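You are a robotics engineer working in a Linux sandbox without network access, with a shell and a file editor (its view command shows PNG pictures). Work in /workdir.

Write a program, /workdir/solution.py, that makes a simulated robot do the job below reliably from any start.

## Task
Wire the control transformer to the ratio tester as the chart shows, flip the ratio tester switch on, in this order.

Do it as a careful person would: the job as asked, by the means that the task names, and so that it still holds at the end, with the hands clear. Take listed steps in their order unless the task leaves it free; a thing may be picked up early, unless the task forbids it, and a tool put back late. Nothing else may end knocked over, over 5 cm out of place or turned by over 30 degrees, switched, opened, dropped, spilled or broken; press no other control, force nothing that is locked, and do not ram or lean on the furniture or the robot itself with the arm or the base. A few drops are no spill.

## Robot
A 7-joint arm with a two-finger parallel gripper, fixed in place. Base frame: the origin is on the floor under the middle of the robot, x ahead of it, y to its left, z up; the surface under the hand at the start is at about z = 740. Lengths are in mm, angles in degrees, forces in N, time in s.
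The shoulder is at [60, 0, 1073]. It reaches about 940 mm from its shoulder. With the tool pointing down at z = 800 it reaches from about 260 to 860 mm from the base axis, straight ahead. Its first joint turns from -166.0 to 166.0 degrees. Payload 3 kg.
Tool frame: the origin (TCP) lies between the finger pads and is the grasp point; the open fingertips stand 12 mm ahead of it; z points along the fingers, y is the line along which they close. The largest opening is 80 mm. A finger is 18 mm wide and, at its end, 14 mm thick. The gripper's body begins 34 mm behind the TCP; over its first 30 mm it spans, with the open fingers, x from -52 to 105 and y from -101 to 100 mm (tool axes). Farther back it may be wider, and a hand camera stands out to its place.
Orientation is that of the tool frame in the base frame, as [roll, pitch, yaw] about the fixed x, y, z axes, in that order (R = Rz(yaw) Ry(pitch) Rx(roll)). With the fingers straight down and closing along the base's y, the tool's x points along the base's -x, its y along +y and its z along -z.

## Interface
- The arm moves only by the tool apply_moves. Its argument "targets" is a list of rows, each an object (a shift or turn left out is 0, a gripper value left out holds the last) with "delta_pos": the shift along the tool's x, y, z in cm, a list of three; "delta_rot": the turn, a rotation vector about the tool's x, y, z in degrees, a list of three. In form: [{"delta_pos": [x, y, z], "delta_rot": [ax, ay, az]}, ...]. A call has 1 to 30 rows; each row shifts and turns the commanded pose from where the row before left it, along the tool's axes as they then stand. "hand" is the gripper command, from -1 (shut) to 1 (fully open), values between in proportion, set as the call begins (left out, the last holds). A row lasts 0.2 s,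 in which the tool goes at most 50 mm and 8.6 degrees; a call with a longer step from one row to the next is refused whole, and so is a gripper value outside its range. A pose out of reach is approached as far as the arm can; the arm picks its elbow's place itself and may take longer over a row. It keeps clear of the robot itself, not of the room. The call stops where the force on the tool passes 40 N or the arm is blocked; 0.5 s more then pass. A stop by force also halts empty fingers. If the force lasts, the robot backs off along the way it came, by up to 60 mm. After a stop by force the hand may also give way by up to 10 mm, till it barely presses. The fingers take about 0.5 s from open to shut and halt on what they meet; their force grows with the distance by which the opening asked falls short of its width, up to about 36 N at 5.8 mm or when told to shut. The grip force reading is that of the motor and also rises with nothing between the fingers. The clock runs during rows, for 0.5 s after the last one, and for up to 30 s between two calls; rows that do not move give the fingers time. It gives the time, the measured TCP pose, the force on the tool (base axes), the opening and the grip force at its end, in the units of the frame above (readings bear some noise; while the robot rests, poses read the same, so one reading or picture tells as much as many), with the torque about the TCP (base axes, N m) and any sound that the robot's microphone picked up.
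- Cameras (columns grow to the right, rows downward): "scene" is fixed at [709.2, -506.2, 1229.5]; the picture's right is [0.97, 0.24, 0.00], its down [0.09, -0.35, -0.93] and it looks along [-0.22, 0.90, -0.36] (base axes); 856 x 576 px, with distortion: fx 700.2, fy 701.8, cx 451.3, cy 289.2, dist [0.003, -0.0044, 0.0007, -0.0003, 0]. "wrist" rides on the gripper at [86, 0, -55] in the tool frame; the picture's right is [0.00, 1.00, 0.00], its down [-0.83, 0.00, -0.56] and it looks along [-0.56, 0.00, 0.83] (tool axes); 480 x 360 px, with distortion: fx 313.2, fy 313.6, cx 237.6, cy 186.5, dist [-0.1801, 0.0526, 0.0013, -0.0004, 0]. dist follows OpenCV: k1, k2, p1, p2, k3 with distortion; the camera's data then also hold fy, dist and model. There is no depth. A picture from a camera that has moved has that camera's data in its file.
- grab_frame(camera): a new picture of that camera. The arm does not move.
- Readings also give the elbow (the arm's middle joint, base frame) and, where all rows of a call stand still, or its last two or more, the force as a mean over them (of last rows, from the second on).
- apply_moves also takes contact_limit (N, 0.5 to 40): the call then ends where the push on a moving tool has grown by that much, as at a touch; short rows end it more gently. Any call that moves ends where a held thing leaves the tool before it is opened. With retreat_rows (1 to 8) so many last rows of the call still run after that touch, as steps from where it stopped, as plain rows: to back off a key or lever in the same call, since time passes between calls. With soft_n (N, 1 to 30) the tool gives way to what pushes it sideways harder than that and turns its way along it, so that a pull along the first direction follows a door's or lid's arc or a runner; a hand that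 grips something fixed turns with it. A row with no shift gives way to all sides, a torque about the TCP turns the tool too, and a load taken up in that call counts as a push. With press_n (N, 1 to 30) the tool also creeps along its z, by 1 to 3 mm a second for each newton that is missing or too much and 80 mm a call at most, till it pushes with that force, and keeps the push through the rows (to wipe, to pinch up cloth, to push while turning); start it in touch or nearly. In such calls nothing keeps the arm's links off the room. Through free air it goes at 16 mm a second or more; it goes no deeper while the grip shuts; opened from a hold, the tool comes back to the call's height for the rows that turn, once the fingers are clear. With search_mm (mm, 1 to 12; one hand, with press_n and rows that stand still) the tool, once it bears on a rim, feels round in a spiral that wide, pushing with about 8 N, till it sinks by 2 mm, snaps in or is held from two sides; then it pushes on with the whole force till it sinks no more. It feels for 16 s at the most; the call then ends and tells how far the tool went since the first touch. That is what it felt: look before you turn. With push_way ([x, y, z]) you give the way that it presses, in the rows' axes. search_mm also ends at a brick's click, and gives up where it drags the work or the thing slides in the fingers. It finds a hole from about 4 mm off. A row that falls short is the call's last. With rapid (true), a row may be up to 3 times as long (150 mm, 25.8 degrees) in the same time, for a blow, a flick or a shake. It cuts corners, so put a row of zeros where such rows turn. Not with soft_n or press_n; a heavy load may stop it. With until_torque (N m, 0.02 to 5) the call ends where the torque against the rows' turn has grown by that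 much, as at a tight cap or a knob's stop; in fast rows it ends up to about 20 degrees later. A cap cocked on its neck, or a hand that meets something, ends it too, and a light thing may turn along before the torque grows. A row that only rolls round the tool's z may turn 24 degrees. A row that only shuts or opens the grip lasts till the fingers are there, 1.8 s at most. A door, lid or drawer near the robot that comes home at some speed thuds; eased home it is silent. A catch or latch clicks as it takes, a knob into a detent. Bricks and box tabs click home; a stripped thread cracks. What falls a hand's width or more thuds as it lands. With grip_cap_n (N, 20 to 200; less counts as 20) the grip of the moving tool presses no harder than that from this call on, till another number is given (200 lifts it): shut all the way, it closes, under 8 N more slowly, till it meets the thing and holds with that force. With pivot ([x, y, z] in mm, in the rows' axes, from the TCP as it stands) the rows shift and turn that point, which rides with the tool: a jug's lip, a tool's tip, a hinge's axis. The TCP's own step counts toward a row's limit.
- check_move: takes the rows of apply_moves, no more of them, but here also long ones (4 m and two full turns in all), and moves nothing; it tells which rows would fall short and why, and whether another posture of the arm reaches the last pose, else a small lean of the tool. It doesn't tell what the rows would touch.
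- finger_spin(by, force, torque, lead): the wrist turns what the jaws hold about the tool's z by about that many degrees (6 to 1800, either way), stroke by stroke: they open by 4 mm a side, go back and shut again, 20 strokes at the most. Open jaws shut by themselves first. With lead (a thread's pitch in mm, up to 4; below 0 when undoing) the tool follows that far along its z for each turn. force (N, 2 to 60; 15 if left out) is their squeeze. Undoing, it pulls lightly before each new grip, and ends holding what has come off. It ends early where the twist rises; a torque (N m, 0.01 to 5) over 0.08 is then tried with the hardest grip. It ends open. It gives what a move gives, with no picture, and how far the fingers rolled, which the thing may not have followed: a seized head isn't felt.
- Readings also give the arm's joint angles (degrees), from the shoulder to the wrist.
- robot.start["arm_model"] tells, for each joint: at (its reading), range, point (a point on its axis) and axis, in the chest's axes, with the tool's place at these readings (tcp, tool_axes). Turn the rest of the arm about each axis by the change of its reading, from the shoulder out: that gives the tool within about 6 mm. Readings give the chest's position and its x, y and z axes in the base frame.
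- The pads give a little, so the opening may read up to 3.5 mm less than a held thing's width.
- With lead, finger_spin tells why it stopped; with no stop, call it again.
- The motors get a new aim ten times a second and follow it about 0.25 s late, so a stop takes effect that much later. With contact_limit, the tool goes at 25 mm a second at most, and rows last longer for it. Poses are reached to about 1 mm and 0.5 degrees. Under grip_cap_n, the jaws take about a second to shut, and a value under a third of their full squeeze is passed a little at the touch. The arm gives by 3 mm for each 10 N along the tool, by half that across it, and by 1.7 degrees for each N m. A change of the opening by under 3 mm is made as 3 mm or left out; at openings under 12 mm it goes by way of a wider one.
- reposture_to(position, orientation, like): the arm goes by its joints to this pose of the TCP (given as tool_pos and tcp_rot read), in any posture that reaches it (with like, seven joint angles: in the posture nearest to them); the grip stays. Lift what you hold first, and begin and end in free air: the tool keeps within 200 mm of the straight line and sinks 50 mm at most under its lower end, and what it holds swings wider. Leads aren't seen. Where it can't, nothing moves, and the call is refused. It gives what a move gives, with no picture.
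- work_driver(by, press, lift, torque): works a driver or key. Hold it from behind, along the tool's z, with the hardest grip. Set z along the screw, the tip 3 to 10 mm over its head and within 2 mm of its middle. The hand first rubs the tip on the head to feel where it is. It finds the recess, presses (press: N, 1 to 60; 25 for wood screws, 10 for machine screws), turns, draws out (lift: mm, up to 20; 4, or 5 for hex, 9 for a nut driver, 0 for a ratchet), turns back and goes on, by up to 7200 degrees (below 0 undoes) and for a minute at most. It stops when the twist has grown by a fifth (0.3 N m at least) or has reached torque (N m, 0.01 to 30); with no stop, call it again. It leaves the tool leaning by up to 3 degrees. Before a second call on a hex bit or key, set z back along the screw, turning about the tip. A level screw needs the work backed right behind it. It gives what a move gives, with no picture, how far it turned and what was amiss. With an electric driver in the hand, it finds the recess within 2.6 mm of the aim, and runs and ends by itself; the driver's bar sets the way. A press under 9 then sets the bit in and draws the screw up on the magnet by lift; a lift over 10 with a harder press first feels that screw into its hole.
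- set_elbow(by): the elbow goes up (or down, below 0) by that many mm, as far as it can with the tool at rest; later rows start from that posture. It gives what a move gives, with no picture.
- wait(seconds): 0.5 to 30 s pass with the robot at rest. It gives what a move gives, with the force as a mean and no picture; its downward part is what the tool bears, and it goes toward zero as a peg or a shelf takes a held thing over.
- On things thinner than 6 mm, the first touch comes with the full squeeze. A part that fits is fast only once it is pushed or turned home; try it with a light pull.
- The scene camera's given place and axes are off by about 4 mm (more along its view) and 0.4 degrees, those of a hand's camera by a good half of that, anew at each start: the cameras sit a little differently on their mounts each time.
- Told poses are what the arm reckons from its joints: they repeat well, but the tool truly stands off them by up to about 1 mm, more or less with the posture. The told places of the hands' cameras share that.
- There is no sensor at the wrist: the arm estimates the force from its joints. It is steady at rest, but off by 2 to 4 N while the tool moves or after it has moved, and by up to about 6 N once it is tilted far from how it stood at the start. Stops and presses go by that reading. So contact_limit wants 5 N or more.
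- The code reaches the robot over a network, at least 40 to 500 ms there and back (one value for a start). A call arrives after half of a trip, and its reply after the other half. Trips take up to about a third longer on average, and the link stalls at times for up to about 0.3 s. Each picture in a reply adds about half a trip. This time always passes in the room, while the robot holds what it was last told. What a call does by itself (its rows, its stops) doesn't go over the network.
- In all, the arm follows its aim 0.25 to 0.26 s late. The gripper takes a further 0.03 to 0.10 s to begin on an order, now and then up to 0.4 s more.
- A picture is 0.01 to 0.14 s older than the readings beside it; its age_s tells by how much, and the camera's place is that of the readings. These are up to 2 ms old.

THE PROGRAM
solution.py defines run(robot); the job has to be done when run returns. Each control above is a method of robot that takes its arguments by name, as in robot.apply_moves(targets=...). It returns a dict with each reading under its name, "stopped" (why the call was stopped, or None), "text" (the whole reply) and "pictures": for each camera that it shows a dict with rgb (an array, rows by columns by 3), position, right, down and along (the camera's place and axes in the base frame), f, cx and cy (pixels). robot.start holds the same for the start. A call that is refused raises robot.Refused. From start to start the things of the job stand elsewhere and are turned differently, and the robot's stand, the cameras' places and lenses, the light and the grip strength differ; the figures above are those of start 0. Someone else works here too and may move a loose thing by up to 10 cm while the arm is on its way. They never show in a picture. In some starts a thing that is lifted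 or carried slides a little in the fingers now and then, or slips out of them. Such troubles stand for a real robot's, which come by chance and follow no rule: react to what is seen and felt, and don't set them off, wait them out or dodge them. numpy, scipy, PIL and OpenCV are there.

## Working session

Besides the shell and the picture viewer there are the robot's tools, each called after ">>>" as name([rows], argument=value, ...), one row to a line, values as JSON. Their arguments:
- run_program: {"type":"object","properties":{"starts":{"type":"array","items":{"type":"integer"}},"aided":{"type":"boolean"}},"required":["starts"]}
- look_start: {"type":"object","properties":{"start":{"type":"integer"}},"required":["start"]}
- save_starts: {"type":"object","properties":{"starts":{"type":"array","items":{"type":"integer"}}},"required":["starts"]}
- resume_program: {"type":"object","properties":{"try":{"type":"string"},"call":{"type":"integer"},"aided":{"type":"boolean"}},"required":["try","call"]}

Start 0 reads:
time: 0.0
tool_pos: [525.1, 176.1, 1195.5]
tcp_rot: [-180.0, 0.0, -180.0]
ft_force: [0.0, 0.0, 0.0]
ft_torque: [0.0, 0.0, 0.0]
width: 80.0
finger_force: 0.0
joint angles: [19.3, -11.7, 1.3, 113.4, 0.3, 78.3, 20.5]
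elbow: [75.1, 6.9, 1399.1]
chest position: [-0.1, 0.1, 1073.2]
chest axes: [[1.0, 0.0, 0.0], [0.0, 1.0, 0.0], [0.0, 0.0, 1.0]]
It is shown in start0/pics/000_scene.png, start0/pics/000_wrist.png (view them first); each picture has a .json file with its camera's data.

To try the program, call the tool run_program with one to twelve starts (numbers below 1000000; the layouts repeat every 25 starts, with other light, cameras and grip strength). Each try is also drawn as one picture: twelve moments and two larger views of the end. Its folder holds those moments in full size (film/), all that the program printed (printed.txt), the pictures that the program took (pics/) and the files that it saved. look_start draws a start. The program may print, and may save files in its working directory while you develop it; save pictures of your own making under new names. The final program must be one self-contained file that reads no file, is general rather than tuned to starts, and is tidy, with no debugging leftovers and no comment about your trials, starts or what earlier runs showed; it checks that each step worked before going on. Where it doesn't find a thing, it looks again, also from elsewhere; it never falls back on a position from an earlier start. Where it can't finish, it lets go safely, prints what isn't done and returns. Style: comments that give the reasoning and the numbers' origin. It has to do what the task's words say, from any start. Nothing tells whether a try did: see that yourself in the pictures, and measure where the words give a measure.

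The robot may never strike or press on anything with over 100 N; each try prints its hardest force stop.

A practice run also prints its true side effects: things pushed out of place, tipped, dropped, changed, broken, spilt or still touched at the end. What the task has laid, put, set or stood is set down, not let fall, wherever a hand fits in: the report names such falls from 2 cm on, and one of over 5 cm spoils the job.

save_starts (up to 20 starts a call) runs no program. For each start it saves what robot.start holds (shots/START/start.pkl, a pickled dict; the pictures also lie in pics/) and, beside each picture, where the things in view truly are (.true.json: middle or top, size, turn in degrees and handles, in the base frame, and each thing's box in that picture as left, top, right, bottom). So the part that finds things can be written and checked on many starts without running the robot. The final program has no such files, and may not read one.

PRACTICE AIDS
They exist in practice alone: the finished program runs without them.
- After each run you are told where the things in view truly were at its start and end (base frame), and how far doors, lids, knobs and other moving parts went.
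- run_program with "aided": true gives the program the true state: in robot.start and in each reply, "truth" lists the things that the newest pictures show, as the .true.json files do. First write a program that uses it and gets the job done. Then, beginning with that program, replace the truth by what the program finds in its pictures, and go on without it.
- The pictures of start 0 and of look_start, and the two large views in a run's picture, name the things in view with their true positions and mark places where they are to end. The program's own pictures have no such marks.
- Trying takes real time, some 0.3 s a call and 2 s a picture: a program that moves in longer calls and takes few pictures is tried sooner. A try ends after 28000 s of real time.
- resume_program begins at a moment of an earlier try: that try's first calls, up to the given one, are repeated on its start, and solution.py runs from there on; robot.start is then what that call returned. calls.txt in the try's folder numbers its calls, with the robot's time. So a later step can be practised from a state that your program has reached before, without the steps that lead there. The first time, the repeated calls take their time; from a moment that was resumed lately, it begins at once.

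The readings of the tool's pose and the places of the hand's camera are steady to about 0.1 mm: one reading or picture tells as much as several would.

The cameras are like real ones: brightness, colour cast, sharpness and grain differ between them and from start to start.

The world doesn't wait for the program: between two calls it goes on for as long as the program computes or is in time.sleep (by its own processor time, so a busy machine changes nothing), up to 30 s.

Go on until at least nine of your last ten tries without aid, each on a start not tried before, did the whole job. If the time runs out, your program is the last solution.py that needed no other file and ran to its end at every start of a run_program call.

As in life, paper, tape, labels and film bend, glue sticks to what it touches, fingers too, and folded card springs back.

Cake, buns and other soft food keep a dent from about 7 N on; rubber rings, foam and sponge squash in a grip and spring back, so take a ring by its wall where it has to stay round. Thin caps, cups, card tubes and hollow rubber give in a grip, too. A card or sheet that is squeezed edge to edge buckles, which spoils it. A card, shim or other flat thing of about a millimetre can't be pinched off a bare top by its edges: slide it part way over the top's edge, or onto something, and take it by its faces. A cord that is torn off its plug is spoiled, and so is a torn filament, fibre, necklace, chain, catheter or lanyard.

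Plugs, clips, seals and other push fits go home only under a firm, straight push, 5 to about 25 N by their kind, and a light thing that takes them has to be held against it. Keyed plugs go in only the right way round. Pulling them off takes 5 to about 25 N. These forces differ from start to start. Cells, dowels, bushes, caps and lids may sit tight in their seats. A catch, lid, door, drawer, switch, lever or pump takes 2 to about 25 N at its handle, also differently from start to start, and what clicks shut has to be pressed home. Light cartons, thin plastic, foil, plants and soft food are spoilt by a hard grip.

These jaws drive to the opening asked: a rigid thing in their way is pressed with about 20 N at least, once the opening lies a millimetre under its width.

```bash
cd /workdir; ls -laR . | head -50; cat start0/pics/*.json; nproc; python3 -c "import cv2, scipy, numpy; print(cv2.__version__, scipy.__version__, numpy.__version__)"; python3 --version
```

```text
.:
total 16
drwxr-xr-x  4 agent agent 4096 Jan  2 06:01 .
drwxr-xr-x 22 root  root  4096 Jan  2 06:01 ..
drwxr-xr-x  2 agent agent 4096 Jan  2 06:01 pics
drwxr-xr-x  3 agent agent 4096 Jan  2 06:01 start0

./pics:
total 8
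drwxr-xr-x 2 agent agent 4096 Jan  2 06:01 .
drwxr-xr-x 4 agent agent 4096 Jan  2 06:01 ..

./start0:
total 12
drwxr-xr-x 3 agent agent 4096 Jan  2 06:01 .
drwxr-xr-x 4 agent agent 4096 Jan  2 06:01 ..
drwxr-xr-x 2 agent agent 4096 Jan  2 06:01 pics

./start0/pics:
total 1032
drwxr-xr-x 2 agent agent   4096 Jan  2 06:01 .
drwxr-xr-x 3 agent agent   4096 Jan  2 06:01 ..
-rw-r--r-- 1 agent agent    273 Jan  1  1970 000_scene.json
-rw-r--r-- 1 agent agent 802909 Jan  1  1970 000_scene.png
-rw-r--r-- 1 agent agent    272 Jan  1  1970 000_wrist.json
-rw-r--r-- 1 agent agent 232447 Jan  1  1970 000_wrist.png
{"position": [709.2, -506.2, 1229.5], "right": [0.9716, 0.2367, 0.0], "down": [0.0862, -0.354, -0.9312], "along": [-0.2204, 0.9048, -0.3644], "f": 700.2, "cx": 451.3, "cy": 289.2, "fy": 701.8, "dist": [0.003, -0.0044, 0.0007, -0.0003, 0], "model": "radial", "age_s": 0.071}{"position": [440.4, 176.0, 1251.5], "right": [0.0001, 1.0, 0.0012], "down": [0.8266, -0.0008, 0.5629], "along": [0.5629, 0.0009, -0.8266], "f": 313.2, "cx": 237.6, "cy": 186.5, "fy": 313.6, "dist": [-0.1801, 0.0526, 0.0013, -0.0004, 0], "model": "radial", "age_s": 0.022}2
4.12.0 1.16.1 2.3.5
Python 3.13.15
```

View /workdir/start0/pics/000_scene.png

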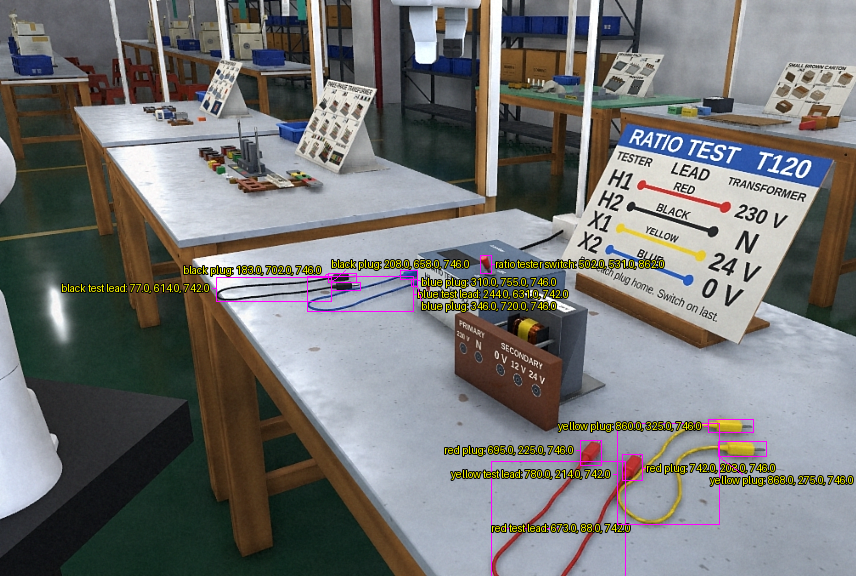

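View /workdir/start0/pics/000_wrist.png

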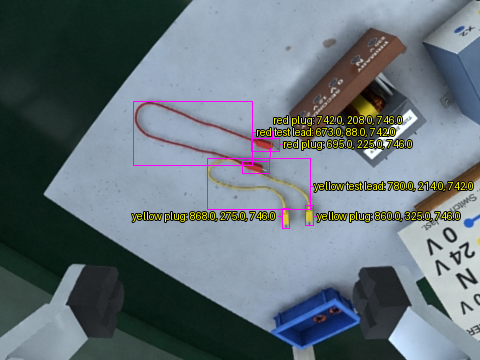

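>>> save_starts(starts=[0,1,2,3,4,5,6,7,8,9,10,11,12,13,14,15,16,17,18,19])

```text
shots/0: start.pkl, pics/000_scene.true.json, pics/000_wrist.true.json
shots/1: start.pkl, pics/000_scene.true.json, pics/000_wrist.true.json
shots/2: start.pkl, pics/000_scene.true.json, pics/000_wrist.true.json
shots/3: start.pkl, pics/000_scene.true.json, pics/000_wrist.true.json
shots/4: start.pkl, pics/000_scene.true.json, pics/000_wrist.true.json
shots/5: start.pkl, pics/000_scene.true.json, pics/000_wrist.true.json
shots/6: start.pkl, pics/000_scene.true.json, pics/000_wrist.true.json
shots/7: start.pkl, pics/000_scene.true.json, pics/000_wrist.true.json
shots/8: start.pkl, pics/000_scene.true.json, pics/000_wrist.true.json
shots/9: start.pkl, pics/000_scene.true.json, pics/000_wrist.true.json
shots/10: start.pkl, pics/000_scene.true.json, pics/000_wrist.true.json
shots/11: start.pkl, pics/000_scene.true.json, pics/000_wrist.true.json
shots/12: start.pkl, pics/000_scene.true.json, pics/000_wrist.true.json
shots/13: start.pkl, pics/000_scene.true.json, pics/000_wrist.true.json
shots/14: start.pkl, pics/000_scene.true.json, pics/000_wrist.true.json
shots/15: start.pkl, pics/000_scene.true.json, pics/000_wrist.true.json
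shots/16: start.pkl, pics/000_scene.true.json, pics/000_wrist.true.json
shots/17: start.pkl, pics/000_scene.true.json, pics/000_wrist.true.json
shots/18: start.pkl, pics/000_scene.true.json, pics/000_wrist.true.json
shots/19: start.pkl, pics/000_scene.true.json, pics/000_wrist.true.json
```

>>> save_starts(starts=[20,21,22,23,24])

```text
shots/20: start.pkl, pics/000_scene.true.json, pics/000_wrist.true.json
shots/21: start.pkl, pics/000_scene.true.json, pics/000_wrist.true.json
shots/22: start.pkl, pics/000_scene.true.json, pics/000_wrist.true.json
shots/23: start.pkl, pics/000_scene.true.json, pics/000_wrist.true.json
shots/24: start.pkl, pics/000_scene.true.json, pics/000_wrist.true.json
```

```bash
cd /workdir; ls -R shots/0; cat shots/0/pics/*.true.json; python3 -c "
import pickle
d=pickle.load(open('shots/0/start.pkl','rb'))
for k,v in d.items():
    if k=='pictures':
        for c,p in v.items(): print(c,{a:(b if a!='rgb' else b.shape) for a,b in p.items()})
    else: print(k,repr(v))
"
```

```text
shots/0:
pics
start.pkl

shots/0/pics:
000_scene.json
000_scene.png
000_scene.true.json
000_wrist.json
000_wrist.png
000_wrist.true.json
{"time_s": 0.0, "things": [{"name": "red test lead", "centre": [673.0, 88.0, 742.0], "corners": [[734.0, 184.0, 746.0], [687.0, 201.0, 746.0], [620.0, 12.0, 742.0], [661.0, -2.0, 742.0]], "top_z": 746.0, "box": [491, 461, 625, 594]}, {"name": "red plug", "centre": [695.0, 225.0, 746.0], "size": [13.0, 13.0, 54.0], "yaw": -19.0, "tilt": 90, "foot_top_z": [740.0, 753.0], "box": [580, 440, 601, 465]}, {"name": "red plug", "centre": [742.0, 208.0, 746.0], "size": [13.0, 13.0, 54.0], "yaw": -19.0, "tilt": 90, "foot_top_z": [740.0, 753.0], "box": [622, 454, 642, 480]}, {"name": "black test lead", "centre": [77.0, 614.0, 742.0], "corners":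 [[162.0, 690.0, 746.0], [-11.0, 587.0, 742.0], [10.0, 550.0, 742.0], [186.0, 646.0, 746.0]], "top_z": 746.0, "box": [216, 277, 331, 301]}, {"name": "black plug", "centre": [183.0, 702.0, 746.0], "size": [13.0, 13.0, 54.0], "yaw": -61.0, "tilt": 90, "foot_top_z": [740.0, 753.0], "box": [328, 273, 356, 282]}, {"name": "black plug", "centre": [208.0, 658.0, 746.0], "size": [13.0, 13.0, 54.0], "yaw": -61.0, "tilt": 90, "foot_top_z": [740.0, 753.0], "box": [331, 282, 360, 290]}, {"name": "yellow test lead", "centre": [780.0, 214.0, 742.0], "corners": [[835.0, 321.0, 746.0], [818.0, 317.0, 745.0], [730.0, 144.0, 742.0], [763.0, 120.0, 742.0]], "top_z": 746.0, "box": [617, 423, 719, 524]}, {"name": "yellow plug", "centre": [860.0, 325.0, 746.0], "size": [13.0, 13.0, 54.0], "yaw": -81.0, "tilt": 90, "foot_top_z": [740.0, 753.0], "box": [708, 419, 753, 432]}, {"name": "yellow plug", "centre": [868.0, 275.0, 746.0], "size": [13.0, 13.0, 54.0], "yaw": -81.0, "tilt": 90, "foot_top_z": [740.0, 753.0], "box": [718, 441, 766, 456]}, {"name": "blue test lead", "centre": [244.0, 631.0, 742.0], "corners": [[329.0, 702.0, 746.0], [293.0, 737.0, 746.0], [173.0, 571.0, 742.0], [213.0, 549.0, 742.0]], "top_z": 746.0, "box": [307, 276, 413, 311]}, {"name": "blue plug", "centre": [310.0, 755.0, 746.0], "size": [13.0, 13.0, 54.0], "yaw": -44.0, "tilt": 90, "foot_top_z": [740.0, 753.0], "box": [400, 270, 417, 279]}, {"name": "blue plug", "centre": [346.0, 720.0, 746.0], "size": [13.0, 13.0, 54.0], "yaw": -44.0, "tilt": 90, "foot_top_z": [740.0, 753.0], "box": [411, 279, 417, 286]}, {"name": "ratio tester switch", "centre": [502.0, 531.0, 862.0], "handles": [[501.0, 530.0, 866.0]], "moves": "turns", "axis": [-0.71, 0.71, 0.0], "pivot": [509.0, 537.0, 842.0], "now": -25.0, "shut_open": [-25.0, 25.0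], "box": [480, 255, 491, 273]}]}{"time_s": 0.0, "things": [{"name": "red test lead", "centre": [673.0, 88.0, 742.0], "corners": [[734.0, 184.0, 746.0], [687.0, 201.0, 746.0], [620.0, 12.0, 742.0], [661.0, -2.0, 742.0]], "top_z": 746.0, "box": [133, 101, 252, 165]}, {"name": "red plug", "centre": [695.0, 225.0, 746.0], "size": [13.0, 13.0, 54.0], "yaw": -19.0, "tilt": 90, "foot_top_z": [740.0, 753.0], "box": [251, 138, 279, 151]}, {"name": "red plug", "centre": [742.0, 208.0, 746.0], "size": [13.0, 13.0, 54.0], "yaw": -19.0, "tilt": 90, "foot_top_z": [740.0, 753.0], "box": [242, 161, 269, 173]}, {"name": "black test lead", "centre": [77.0, 614.0, 742.0], "corners": [[162.0, 690.0, 746.0], [-11.0, 587.0, 742.0], [10.0, 550.0, 742.0], [186.0, 646.0, 746.0]], "top_z": 746.0}, {"name": "black plug", "centre": [183.0, 702.0, 746.0], "size": [13.0, 13.0, 54.0], "yaw": -61.0, "tilt": 90, "foot_top_z": [740.0, 753.0]}, {"name": "black plug", "centre": [208.0, 658.0, 746.0], "size": [13.0, 13.0, 54.0], "yaw": -61.0, "tilt": 90, "foot_top_z": [740.0, 753.0]}, {"name": "yellow test lead", "centre": [780.0, 214.0, 742.0], "corners": [[835.0, 321.0, 746.0], [818.0, 317.0, 745.0], [730.0, 144.0, 742.0], [763.0, 120.0, 742.0]], "top_z": 746.0, "box": [207, 158, 310, 209]}, {"name": "yellow plug", "centre": [860.0, 325.0, 746.0], "size": [13.0, 13.0, 54.0], "yaw": -81.0, "tilt": 90, "foot_top_z": [740.0, 753.0], "box": [305, 205, 313, 225]}, {"name": "yellow plug", "centre": [868.0, 275.0, 746.0], "size": [13.0, 13.0, 54.0], "yaw": -81.0, "tilt": 90, "foot_top_z": [740.0, 753.0], "box": [282, 208, 289, 228]}, {"name": "blue test lead", "centre": [244.0, 631.0, 742.0], "corners": [[329.0, 702.0, 746.0], [293.0, 737.0, 746.0], [173.0, 571.0, 742.0], [213.0, 549.0, 742.0]], "top_z": 746.0},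 {"name": "blue plug", "centre": [310.0, 755.0, 746.0], "size": [13.0, 13.0, 54.0], "yaw": -44.0, "tilt": 90, "foot_top_z": [740.0, 753.0]}, {"name": "blue plug", "centre": [346.0, 720.0, 746.0], "size": [13.0, 13.0, 54.0], "yaw": -44.0, "tilt": 90, "foot_top_z": [740.0, 753.0]}, {"name": "ratio tester switch", "centre": [502.0, 531.0, 862.0], "handles": [[501.0, 530.0, 866.0]], "moves": "turns", "axis": [-0.71, 0.71, 0.0], "pivot": [509.0, 537.0, 842.0], "now": -25.0, "shut_open": [-25.0, 25.0]}]}stopped None
text 'time: 0.0\ntool_pos: [525.1, 176.1, 1195.5]\ntcp_rot: [-180.0, 0.0, -180.0]\nft_force: [0.0, 0.0, 0.0]\nft_torque: [0.0, 0.0, 0.0]\nwidth: 80.0\nfinger_force: 0.0\njoint angles: [19.3, -11.7, 1.3, 113.4, 0.3, 78.3, 20.5]\nelbow: [75.1, 6.9, 1399.1]\nchest position: [-0.1, 0.1, 1073.2]\nchest axes: [[1.0, 0.0, 0.0], [0.0, 1.0, 0.0], [0.0, 0.0, 1.0]]'
time 0.0
tool_pos [525.1, 176.1, 1195.5]
tcp_rot [-180.0, 0.0, -180.0]
ft_force [0.0, 0.0, 0.0]
ft_torque [0.0, 0.0, 0.0]
width 80.0
finger_force 0.0
joint angles [19.3, -11.7, 1.3, 113.4, 0.3, 78.3, 20.5]
elbow [75.1, 6.9, 1399.1]
chest position [-0.1, 0.1, 1073.2]
chest axes [[1.0, 0.0, 0.0], [0.0, 1.0, 0.0], [0.0, 0.0, 1.0]]
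scene {'position': array([ 709.2, -506.2, 1229.5]), 'right': array([0.9716, 0.2367, 0.    ]), 'down': array([ 0.0862, -0.354 , -0.9312]), 'along': array([-0.2204,  0.9048, -0.3644]), 'f': 700.2, 'cx': 451.3, 'cy': 289.2, 'fy': 701.8, 'dist': array([ 0.003 , -0.0044,  0.0007, -0.0003,  0.    ]), 'model': 'radial', 'age_s': 0.071, 'rgb': (576, 856, 3)}
wrist {'position': array([ 440.4,  176. , 1251.5]), 'right': array([1.0e-04, 1.0e+00, 1.2e-03]), 'down': array([ 8.266e-01, -8.000e-04,  5.629e-01]), 'along': array([ 0.5629,  0.0009, -0.8266]), 'f': 313.2, 'cx': 237.6, 'cy': 186.5, 'fy': 313.6, 'dist': array([-0.1801,  0.0526,  0.0013, -0.0004,  0.    ]), 'model': 'radial', 'age_s': 0.022, 'rgb': (360, 480, 3)}
arm_model {'at': [19.32, -11.73, 1.28, 113.37, 0.27, 78.33, 20.54], 'range': [[-164.0, 164.0], [-99.0, 99.0], [-164.0, 164.0], [6.0, 174.0], [-164.0, 164.0], [-33.0, 179.0], [-209.0, 119.0]], 'point': [[60.0, 0.0, 0.0], [60.0, 0.0, 0.0], [-0.6, -21.3, 309.4], [74.9, 7.2, 326.2], [442.6, 145.3, 329.5], [442.6, 145.3, 329.5], [525.1, 176.1, 222.5]], 'axis': [[0.0, 0.0, 1.0], [-0.3309, 0.9437, 0.0], [-0.1919, -0.0673, 0.9791], [-0.3515, 0.9362, -0.0046], [0.9173, 0.3434, -0.2018], [-0.3506, 0.9365, 0.0001], [0.0004, 0.0003, -1.0]], 'slides': [False, False, False, False, False, False, False], 'tcp': [525.1, 176.2, 122.5], 'tool_axes': [[-1.0, 0.0003, -0.0004], [0.0003, 1.0, 0.0003], [0.0004, 0.0003, -1.0]]}
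```

```bash
cd /workdir; mkdir -p v; cat > tools.py <<'E'
import pickle, json, numpy as np, cv2
def start(i): return pickle.load(open(f'/workdir/shots/{i}/start.pkl','rb'))
def sheet(ims, cols, fn):
    h=max(i.shape[0] for i in ims); w=max(i.shape[1] for i in ims)
    rows=(len(ims)+cols-1)//cols
    S=np.zeros((rows*h,cols*w,3),np.uint8)
    for k,i in enumerate(ims):
        if i.ndim==2: i=np.dstack([i]*3)
        S[k//cols*h:k//cols*h+i.shape[0],k%cols*w:k%cols*w+i.shape[1]]=i
    cv2.imwrite(fn,S[...,::-1])
E
python3 -c "
from tools import *
for g in range(0,25,4):
    ims=[]
    for i in range(g,min(25,g+4)):
        im=start(i)['pictures']['scene']['rgb'].copy(); cv2.putText(im,str(i),(10,30),0,1,(255,255,0),2); ims.append(im)
    sheet(ims,2,f'v/sc{g}.png')
for i in range(25):
    s=start(i); print(i,s['tool_pos'],s['tcp_rot'],s['chest position'],s['pictures']['scene']['position'],s['pictures']['scene']['f'],s['pictures']['scene']['rgb'].shape,s['pictures']['wrist']['f'],s['pictures']['wrist']['rgb'].shape)
"
```

```text
0 [525.1, 176.1, 1195.5] [-180.0, 0.0, -180.0] [-0.1, 0.1, 1073.2] [ 709.2 -506.2 1229.5] 700.2 (576, 856, 3) 313.2 (360, 480, 3)
1 [402.2, 81.2, 1110.8] [-180.0, 0.0, -180.0] [0.2, 0.1, 1073.0] [-251.9  632.3 1656.7] 573.7 (576, 856, 3) 313.2 (360, 480, 3)
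2 [433.6, 271.5, 1188.0] [180.0, 0.0, -180.0] [0.1, 0.1, 1073.0] [-380.5  352.1 2096.6] 778.2 (576, 856, 3) 313.2 (360, 480, 3)
3 [468.9, 246.0, 1133.9] [-180.0, 0.0, -180.0] [0.0, 0.1, 1073.0] [ -58.2  851.5 1222.1] 807.3 (576, 856, 3) 313.2 (360, 480, 3)
4 [392.8, -6.4, 1185.2] [179.9, 0.0, 179.9] [0.1, -0.0, 1073.0] [ -426.1 -1036.3  1935.7] 807.3 (576, 856, 3) 313.2 (360, 480, 3)
5 [433.3, -126.8, 1147.7] [179.9, 0.0, 180.0] [-0.1, 0.2, 1073.0] [ -281.7 -1126.4  1967.2] 807.3 (576, 856, 3) 313.2 (360, 480, 3)
6 [431.0, 292.1, 1107.1] [180.0, 0.0, 180.0] [0.3, -0.0, 1073.0] [-392.9  606.2 1538.2] 571.9 (576, 856, 3) 313.2 (360, 480, 3)
7 [415.7, 249.6, 1169.4] [-180.0, 0.0, 179.9] [0.0, 0.1, 1073.0] [-587.7  512.2 1776.2] 807.3 (576, 856, 3) 313.2 (360, 480, 3)
8 [376.1, 306.4, 1115.0] [180.0, 0.0, -180.0] [-0.1, -0.0, 1073.1] [-357.8  524.  1482.2] 637.0 (576, 856, 3) 313.2 (360, 480, 3)
9 [540.2, 68.3, 1170.4] [-180.0, 0.0, -180.0] [0.1, 0.1, 1073.1] [-636.6  426.8 1649.6] 807.3 (576, 856, 3) 313.2 (360, 480, 3)
10 [343.1, 343.6, 1122.5] [-180.0, -0.1, 179.9] [-0.2, 0.1, 1072.9] [ 543.3 -327.4 1593. ] 584.9 (576, 856, 3) 313.2 (360, 480, 3)
11 [305.3, 447.9, 1123.8] [-180.0, 0.1, 179.9] [0.0, 0.0, 1073.1] [-451.4  564.3 1477.6] 551.8 (576, 856, 3) 313.2 (360, 480, 3)
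12 [506.5, 82.3, 1138.2] [180.0, 0.0, 180.0] [0.1, 0.1, 1072.9] [-1136.1   490.4  1895.7] 807.3 (576, 856, 3) 313.2 (360, 480, 3)
13 [506.3, 87.1, 1210.2] [-180.0, 0.0, -180.0] [0.0, -0.1, 1073.0] [-296.3  409.  1733.3] 533.2 (576, 856, 3) 313.2 (360, 480, 3)
14 [377.8, 298.7, 1161.0] [180.0, 0.0, -180.0] [-0.0, -0.0, 1073.2] [ 529.  -365.9 1473.8] 623.0 (576, 856, 3) 313.2 (360, 480, 3)
15 [247.5, 358.0, 1197.0] [-179.9, 0.0, 180.0] [-0.1, -0.1, 1073.1] [ 518.8 -447.5 1546.3] 600.7 (576, 856, 3) 313.2 (360, 480, 3)
16 [489.3, 247.1, 1164.0] [-179.9, 0.0, -180.0] [-0.2, 0.0, 1073.2] [-369.9  594.8 1614.6] 585.9 (576, 856, 3) 313.2 (360, 480, 3)
17 [427.7, 2.0, 1118.8] [-180.0, 0.0, 180.0] [0.0, 0.2, 1073.1] [-691.   413.8 1671.1] 807.3 (576, 856, 3) 313.2 (360, 480, 3)
18 [-18.3, 543.4, 1159.2] [179.8, -0.1, 179.9] [0.0, -0.0, 1073.1] [-540.   518.8 1333. ] 771.9 (576, 856, 3) 313.2 (360, 480, 3)
19 [399.1, 95.6, 1153.9] [180.0, 0.0, -179.9] [-0.0, 0.0, 1073.0] [-110.2  570.  1766.9] 560.1 (576, 856, 3) 313.2 (360, 480, 3)
20 [75.0, 390.8, 1177.7] [180.0, 0.0, -180.0] [0.0, -0.2, 1072.9] [ 649.8 -575.7 1912.6] 807.3 (576, 856, 3) 313.2 (360, 480, 3)
21 [342.2, 435.8, 1161.1] [-180.0, 0.0, -180.0] [-0.0, -0.0, 1072.9] [-388.   635.2 1561.1] 592.8 (576, 856, 3) 313.2 (360, 480, 3)
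22 [439.1, 37.9, 1199.6] [-180.0, -0.1, -179.9] [-0.1, -0.0, 1072.9] [-690.1  613.5 1784.1] 766.3 (576, 856, 3) 313.2 (360, 480, 3)
23 [445.0, 330.9, 1161.7] [180.0, 0.1, 180.0] [0.1, 0.0, 1073.0] [-178.2  587.6 1724. ] 564.0 (576, 856, 3) 313.2 (360, 480, 3)
24 [504.5, 16.6, 1117.3] [-179.8, -0.1, -179.9] [0.1, -0.3, 1072.9] [-231.9  433.8 1588.1] 616.6 (576, 856, 3) 313.2 (360, 480, 3)
```

View /workdir/v/sc0.png

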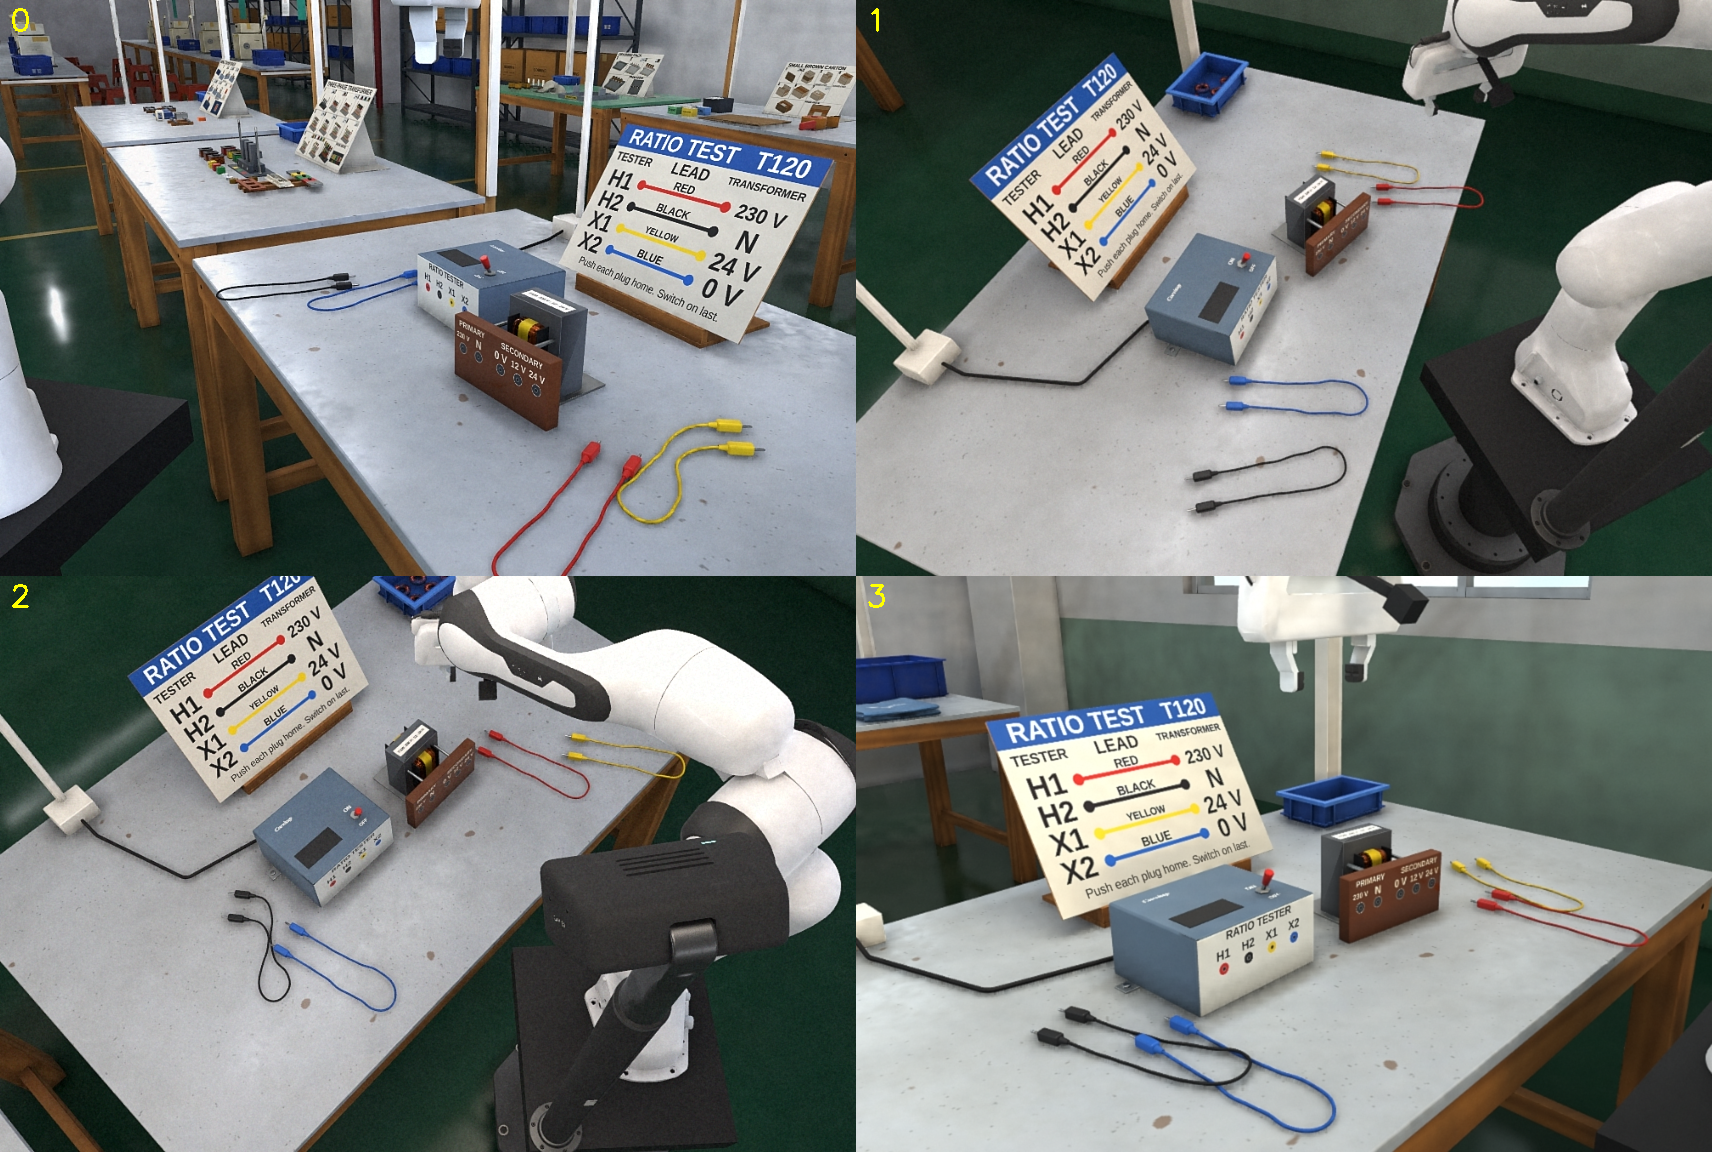

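View /workdir/v/sc4.png

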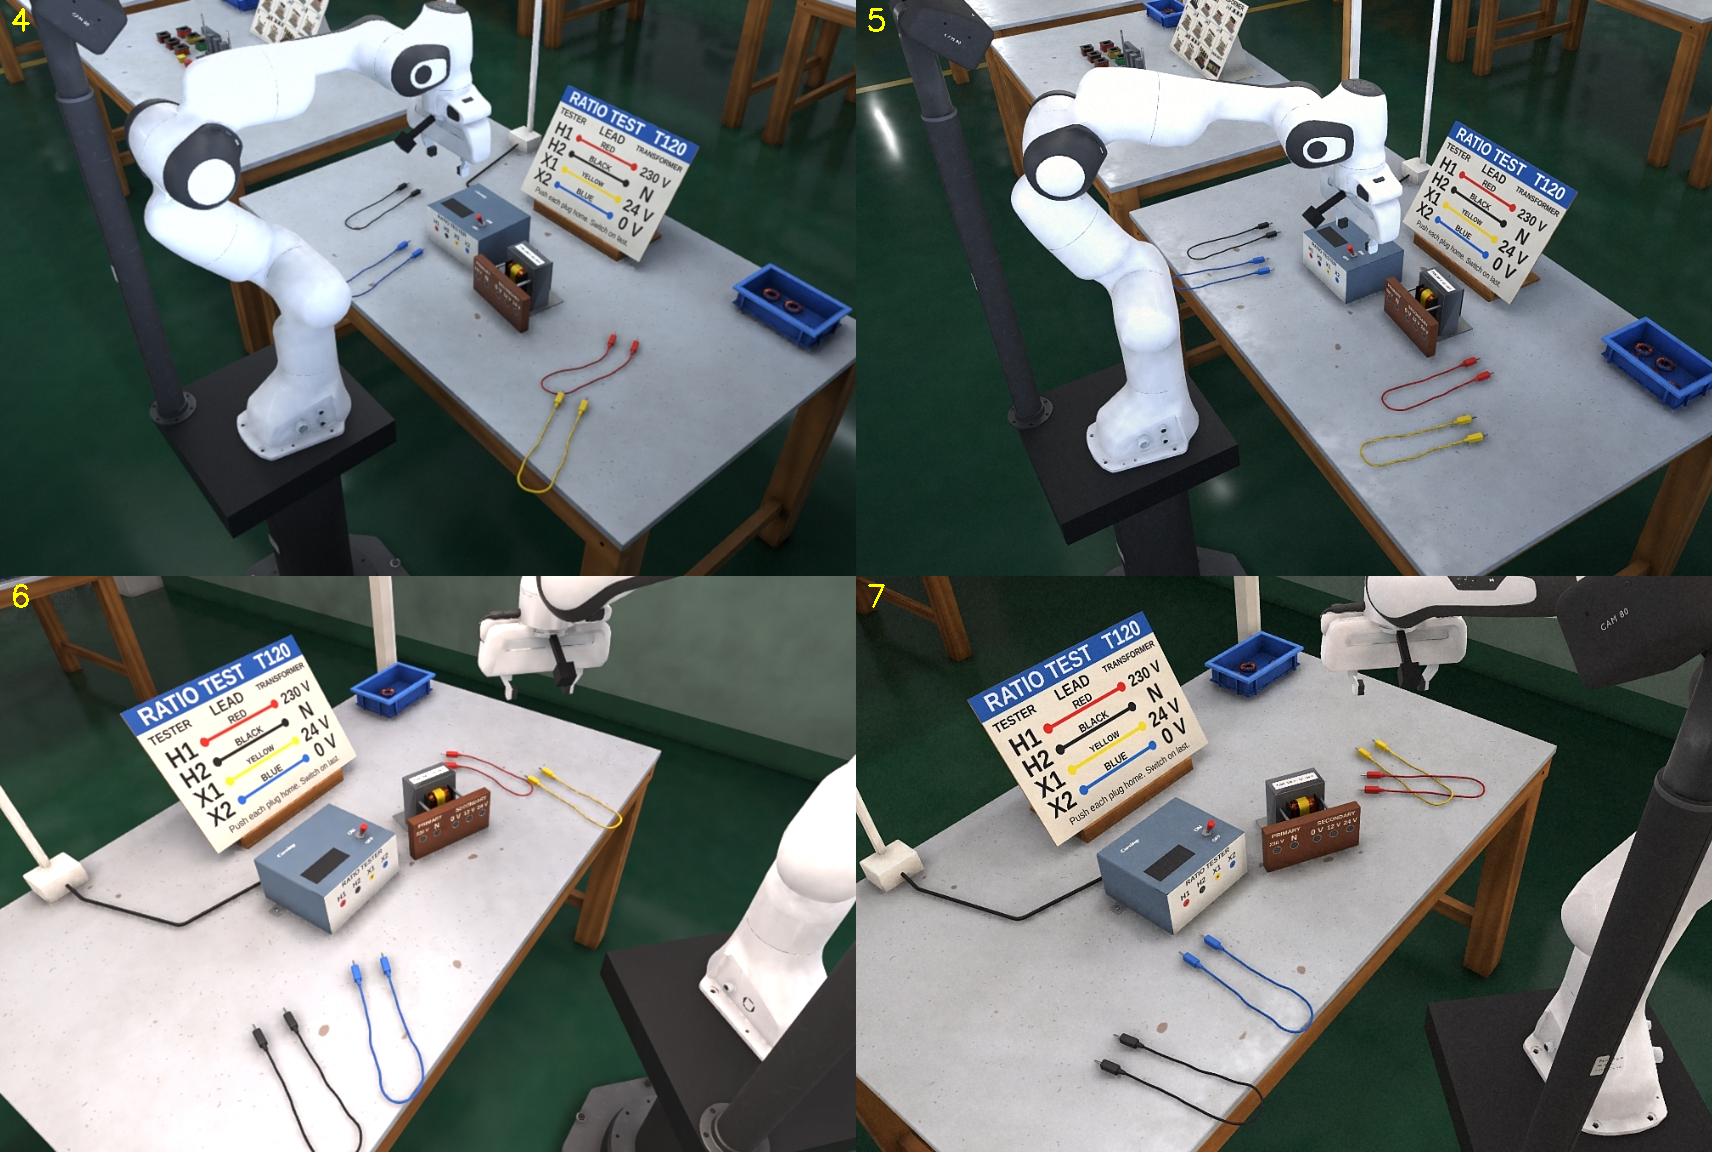

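```bash
cd /workdir; python3 -c "
from tools import *
for g,n in ((8,9),(17,8)):
    ims=[]
    for i in range(g,g+n):
        im=start(i)['pictures']['scene']['rgb'].copy(); cv2.putText(im,str(i),(10,30),0,1,(255,255,0),2); ims.append(cv2.resize(im,None,fx=.75,fy=.75,interpolation=cv2.INTER_AREA))
    sheet(ims,3,f'v/sc{g}.png')
for i in range(25):
    T={}
    for c in ('scene','wrist'):
        for t in json.load(open(f'shots/{i}/pics/000_{c}.true.json'))['things']:
            T[(t['name'],tuple(t['centre']))]=t
    sw=[t for t in T.values() if 'switch' in t['name']]
    print(i, [(t['pivot'],round(np.degrees(np.arctan2(t['axis'][1],t['axis'][0]))-90),t['now']) for t in sw], set(t['name'] for t in T.values() if 'plug' not in t['name'] and 'lead' not in t['name'] and 'switch' not in t['name']))
    print('    ',' '.join(f\"{t['name'][:3]}({t['centre'][0]:.0f},{t['centre'][1]:.0f},{t['centre'][2]:.0f}|{t['yaw']+90:.0f},{t['tilt']})\" for t in T.values() if 'plug' in t['name']))
"
```

```text
0 [([509.0, 537.0, 842.0], 45, -25.0)] set()
     red(695,225,746|71,90) red(742,208,746|71,90) bla(183,702,746|29,90) bla(208,658,746|29,90) yel(860,325,746|9,90) yel(868,275,746|9,90) blu(310,755,746|46,90) blu(346,720,746|46,90)
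1 [([438.0, 467.0, 842.0], 45, -25.0)] {'control transformer'}
     red(567,86,746|66,90) red(613,65,746|66,90) bla(72,668,746|78,90) bla(121,658,746|78,90) yel(732,164,746|54,90) yel(773,135,746|54,90) blu(217,570,746|64,90) blu(262,548,746|64,90)
2 [([403.0, 502.0, 842.0], 45, -25.0)] {'control transformer'}
     red(608,243,746|57,90) red(650,216,746|57,90) bla(243,738,746|81,90) bla(292,730,746|81,90) yel(588,52,746|76,90) yel(637,39,746|76,90) blu(174,647,746|57,90) blu(216,620,746|57,90)
3 [([640.0, 170.0, 842.0], 0, -25.0)] set()
     red(517,-190,746|4,90) red(520,-240,746|4,90) bla(677,467,746|16,90) bla(697,420,746|17,90) yel(643,-310,746|-28,90) yel(619,-354,746|-28,90) blu(586,404,746|3,90) blu(589,354,746|5,90)
4 [([640.0, 170.0, 842.0], 0, -25.0)] {'control transformer'}
     red(664,-241,746|28,90) red(688,-285,746|28,90) bla(682,557,746|11,90) bla(692,508,746|11,90) yel(452,-294,746|26,90) yel(474,-339,746|26,90) blu(518,329,746|11,90) blu(527,280,746|11,90)
5 [([640.0, 170.0, 842.0], 0, -25.0)] set()
     red(710,-193,746|-5,90) red(705,-243,746|-5,90) bla(588,526,746|-3,90) bla(585,476,746|-3,90) yel(586,-320,746|-14,90) yel(574,-368,746|-14,90) blu(498,390,746|-13,90) blu(487,342,746|-13,90)
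6 [([438.0, 608.0, 842.0], 45, -25.0)] {'control transformer'}
     red(772,373,746|73,90) red(820,358,746|73,90) bla(111,799,746|24,90) bla(132,753,746|24,90) yel(672,191,746|29,90) yel(697,147,746|29,90) blu(201,646,746|7,90) blu(208,596,746|7,90)
7 [([509.0, 537.0, 842.0], 45, -25.0)] {'control transformer'}
     red(708,198,747|78,90) red(757,183,747|79,89) bla(114,710,746|58,90) bla(157,683,746|58,90) yel(838,188,746|30,90) yel(863,145,746|33,90) blu(303,584,746|43,90) blu(337,548,746|43,90)
8 [([509.0, 537.0, 842.0], 45, -25.0)] set()
     red(574,287,746|68,90) red(621,268,746|68,90) bla(269,829,746|59,90) bla(312,803,746|59,90) yel(818,282,746|49,90) yel(856,249,746|49,90) blu(362,744,746|79,90) blu(411,735,746|79,90)
9 [([544.0, 573.0, 842.0], 45, -25.0)] set()
     red(716,267,746|67,90) red(762,248,746|67,90) bla(279,803,746|24,90) bla(299,757,746|24,90) yel(794,202,746|62,90) yel(838,179,746|62,90) blu(312,679,746|76,90) blu(361,667,746|76,90)
10 [([403.0, 643.0, 842.0], 45, -25.0)] {'control transformer'}
     red(528,275,746|78,90) red(577,264,746|78,90) bla(58,791,746|63,90) bla(103,768,746|63,90) yel(730,261,746|79,90) yel(780,252,746|79,90) blu(112,672,746|50,90) blu(150,640,746|50,90)
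11 [([438.0, 608.0, 842.0], 45, -25.0)] set()
     red(549,291,747|35,89) red(577,251,746|35,90) bla(81,740,746|15,90) bla(94,692,746|15,90) yel(742,373,746|14,90) yel(754,324,746|14,90) blu(265,826,746|35,90) blu(294,786,746|35,90)
12 [([403.0, 573.0, 842.0], 45, -25.0)] set()
     red(548,208,746|49,90) red(586,175,746|49,90) bla(46,740,746|9,90) bla(54,691,746|9,90) yel(696,254,746|74,90) yel(744,241,746|74,90) blu(236,831,746|10,90) blu(245,781,746|10,90)
13 [([438.0, 537.0, 842.0], 45, -25.0)] set()
     red(512,239,746|66,90) red(558,218,746|66,90) bla(52,685,746|11,90) bla(61,636,746|11,90) yel(796,228,746|21,90) yel(815,181,746|21,90) blu(219,615,746|67,90) blu(265,596,746|67,90)
14 [([544.0, 573.0, 842.0], 45, -25.0)] set()
     red(603,292,746|10,90) red(612,243,746|10,90) bla(202,814,746|28,90) bla(226,770,746|28,90) yel(832,354,746|55,90) yel(873,326,746|55,90) blu(370,779,746|21,90) blu(388,732,746|21,90)
15 [([509.0, 467.0, 842.0], 45, -25.0)] set()
     red(646,91,746|46,90) red(681,56,746|46,90) bla(284,757,746|46,90) bla(320,723,746|46,90) yel(750,195,746|21,90) yel(768,149,746|21,90) blu(252,540,746|39,90) blu(283,501,746|39,90)
16 [([403.0, 573.0, 842.0], 45, -25.0)] {'control transformer'}
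     red(666,342,746|80,90) red(716,333,746|80,90) bla(111,769,746|39,90) bla(142,730,746|39,90) yel(697,207,746|36,90) yel(726,167,746|36,90) blu(178,546,746|74,90) blu(226,532,746|74,90)
17 [([474.0, 502.0, 842.0], 45, -25.0)] set()
     red(680,185,746|42,90) red(714,150,746|38,90) bla(207,770,746|21,90) bla(225,724,746|21,90) yel(623,109,746|44,90) yel(670,79,746|44,90) blu(308,768,746|30,90) blu(333,725,746|30,90)
18 [([403.0, 573.0, 842.0], 45, -25.0)] set()
     red(559,211,746|42,90) red(592,174,746|42,90) bla(174,841,746|23,90) bla(194,795,746|23,90) yel(743,327,746|7,90) yel(749,278,746|7,90) blu(176,597,746|60,90) blu(220,572,746|60,90)
19 [([509.0, 538.0, 842.0], 45, -25.0)] set()
     red(797,305,746|67,90) red(842,285,746|67,90) bla(259,808,746|42,90) bla(293,771,746|42,90) yel(865,135,746|42,90) yel(874,105,746|34,90) blu(271,681,746|51,90) blu(309,649,746|51,90)
20 [([474.0, 502.0, 842.0], 45, -25.0)] set()
     red(648,166,746|42,90) red(681,129,746|42,90) bla(161,782,746|51,90) bla(200,751,746|51,90) yel(854,236,746|53,90) yel(894,206,746|53,90) blu(283,514,746|59,90) blu(325,488,746|59,90)
21 [([438.0, 467.0, 842.0], 45, -25.0)] {'control transformer'}
     red(757,237,746|77,90) red(806,225,746|77,90) bla(71,672,746|18,90) bla(87,624,746|18,90) yel(718,104,746|8,90) yel(724,54,746|8,90) blu(227,696,746|70,90) blu(274,679,746|70,90)
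22 [([403.0, 573.0, 842.0], 45, -25.0)] set()
     red(515,222,746|79,90) red(564,212,746|79,90) bla(17,736,746|43,90) bla(51,699,746|43,90) yel(606,157,746|69,90) yel(652,139,746|69,90) blu(160,753,746|75,90) blu(208,741,746|75,90)
23 [([474.0, 502.0, 842.0], 45, -25.0)] {'control transformer'}
     red(589,234,746|29,90) red(613,190,746|29,90) bla(220,786,746|57,90) bla(257,753,746|56,90) yel(847,197,746|50,90) yel(885,164,746|50,90) blu(306,676,746|16,90) blu(319,627,746|23,90)
24 [([580.0, 537.0, 842.0], 45, -25.0)] set()
     red(730,239,746|7,90) red(736,189,746|7,90) bla(272,655,746|40,90) bla(304,617,746|40,90) yel(906,174,746|12,90) yel(917,126,746|12,90) blu(429,802,746|25,90) blu(450,757,746|25,90)
```

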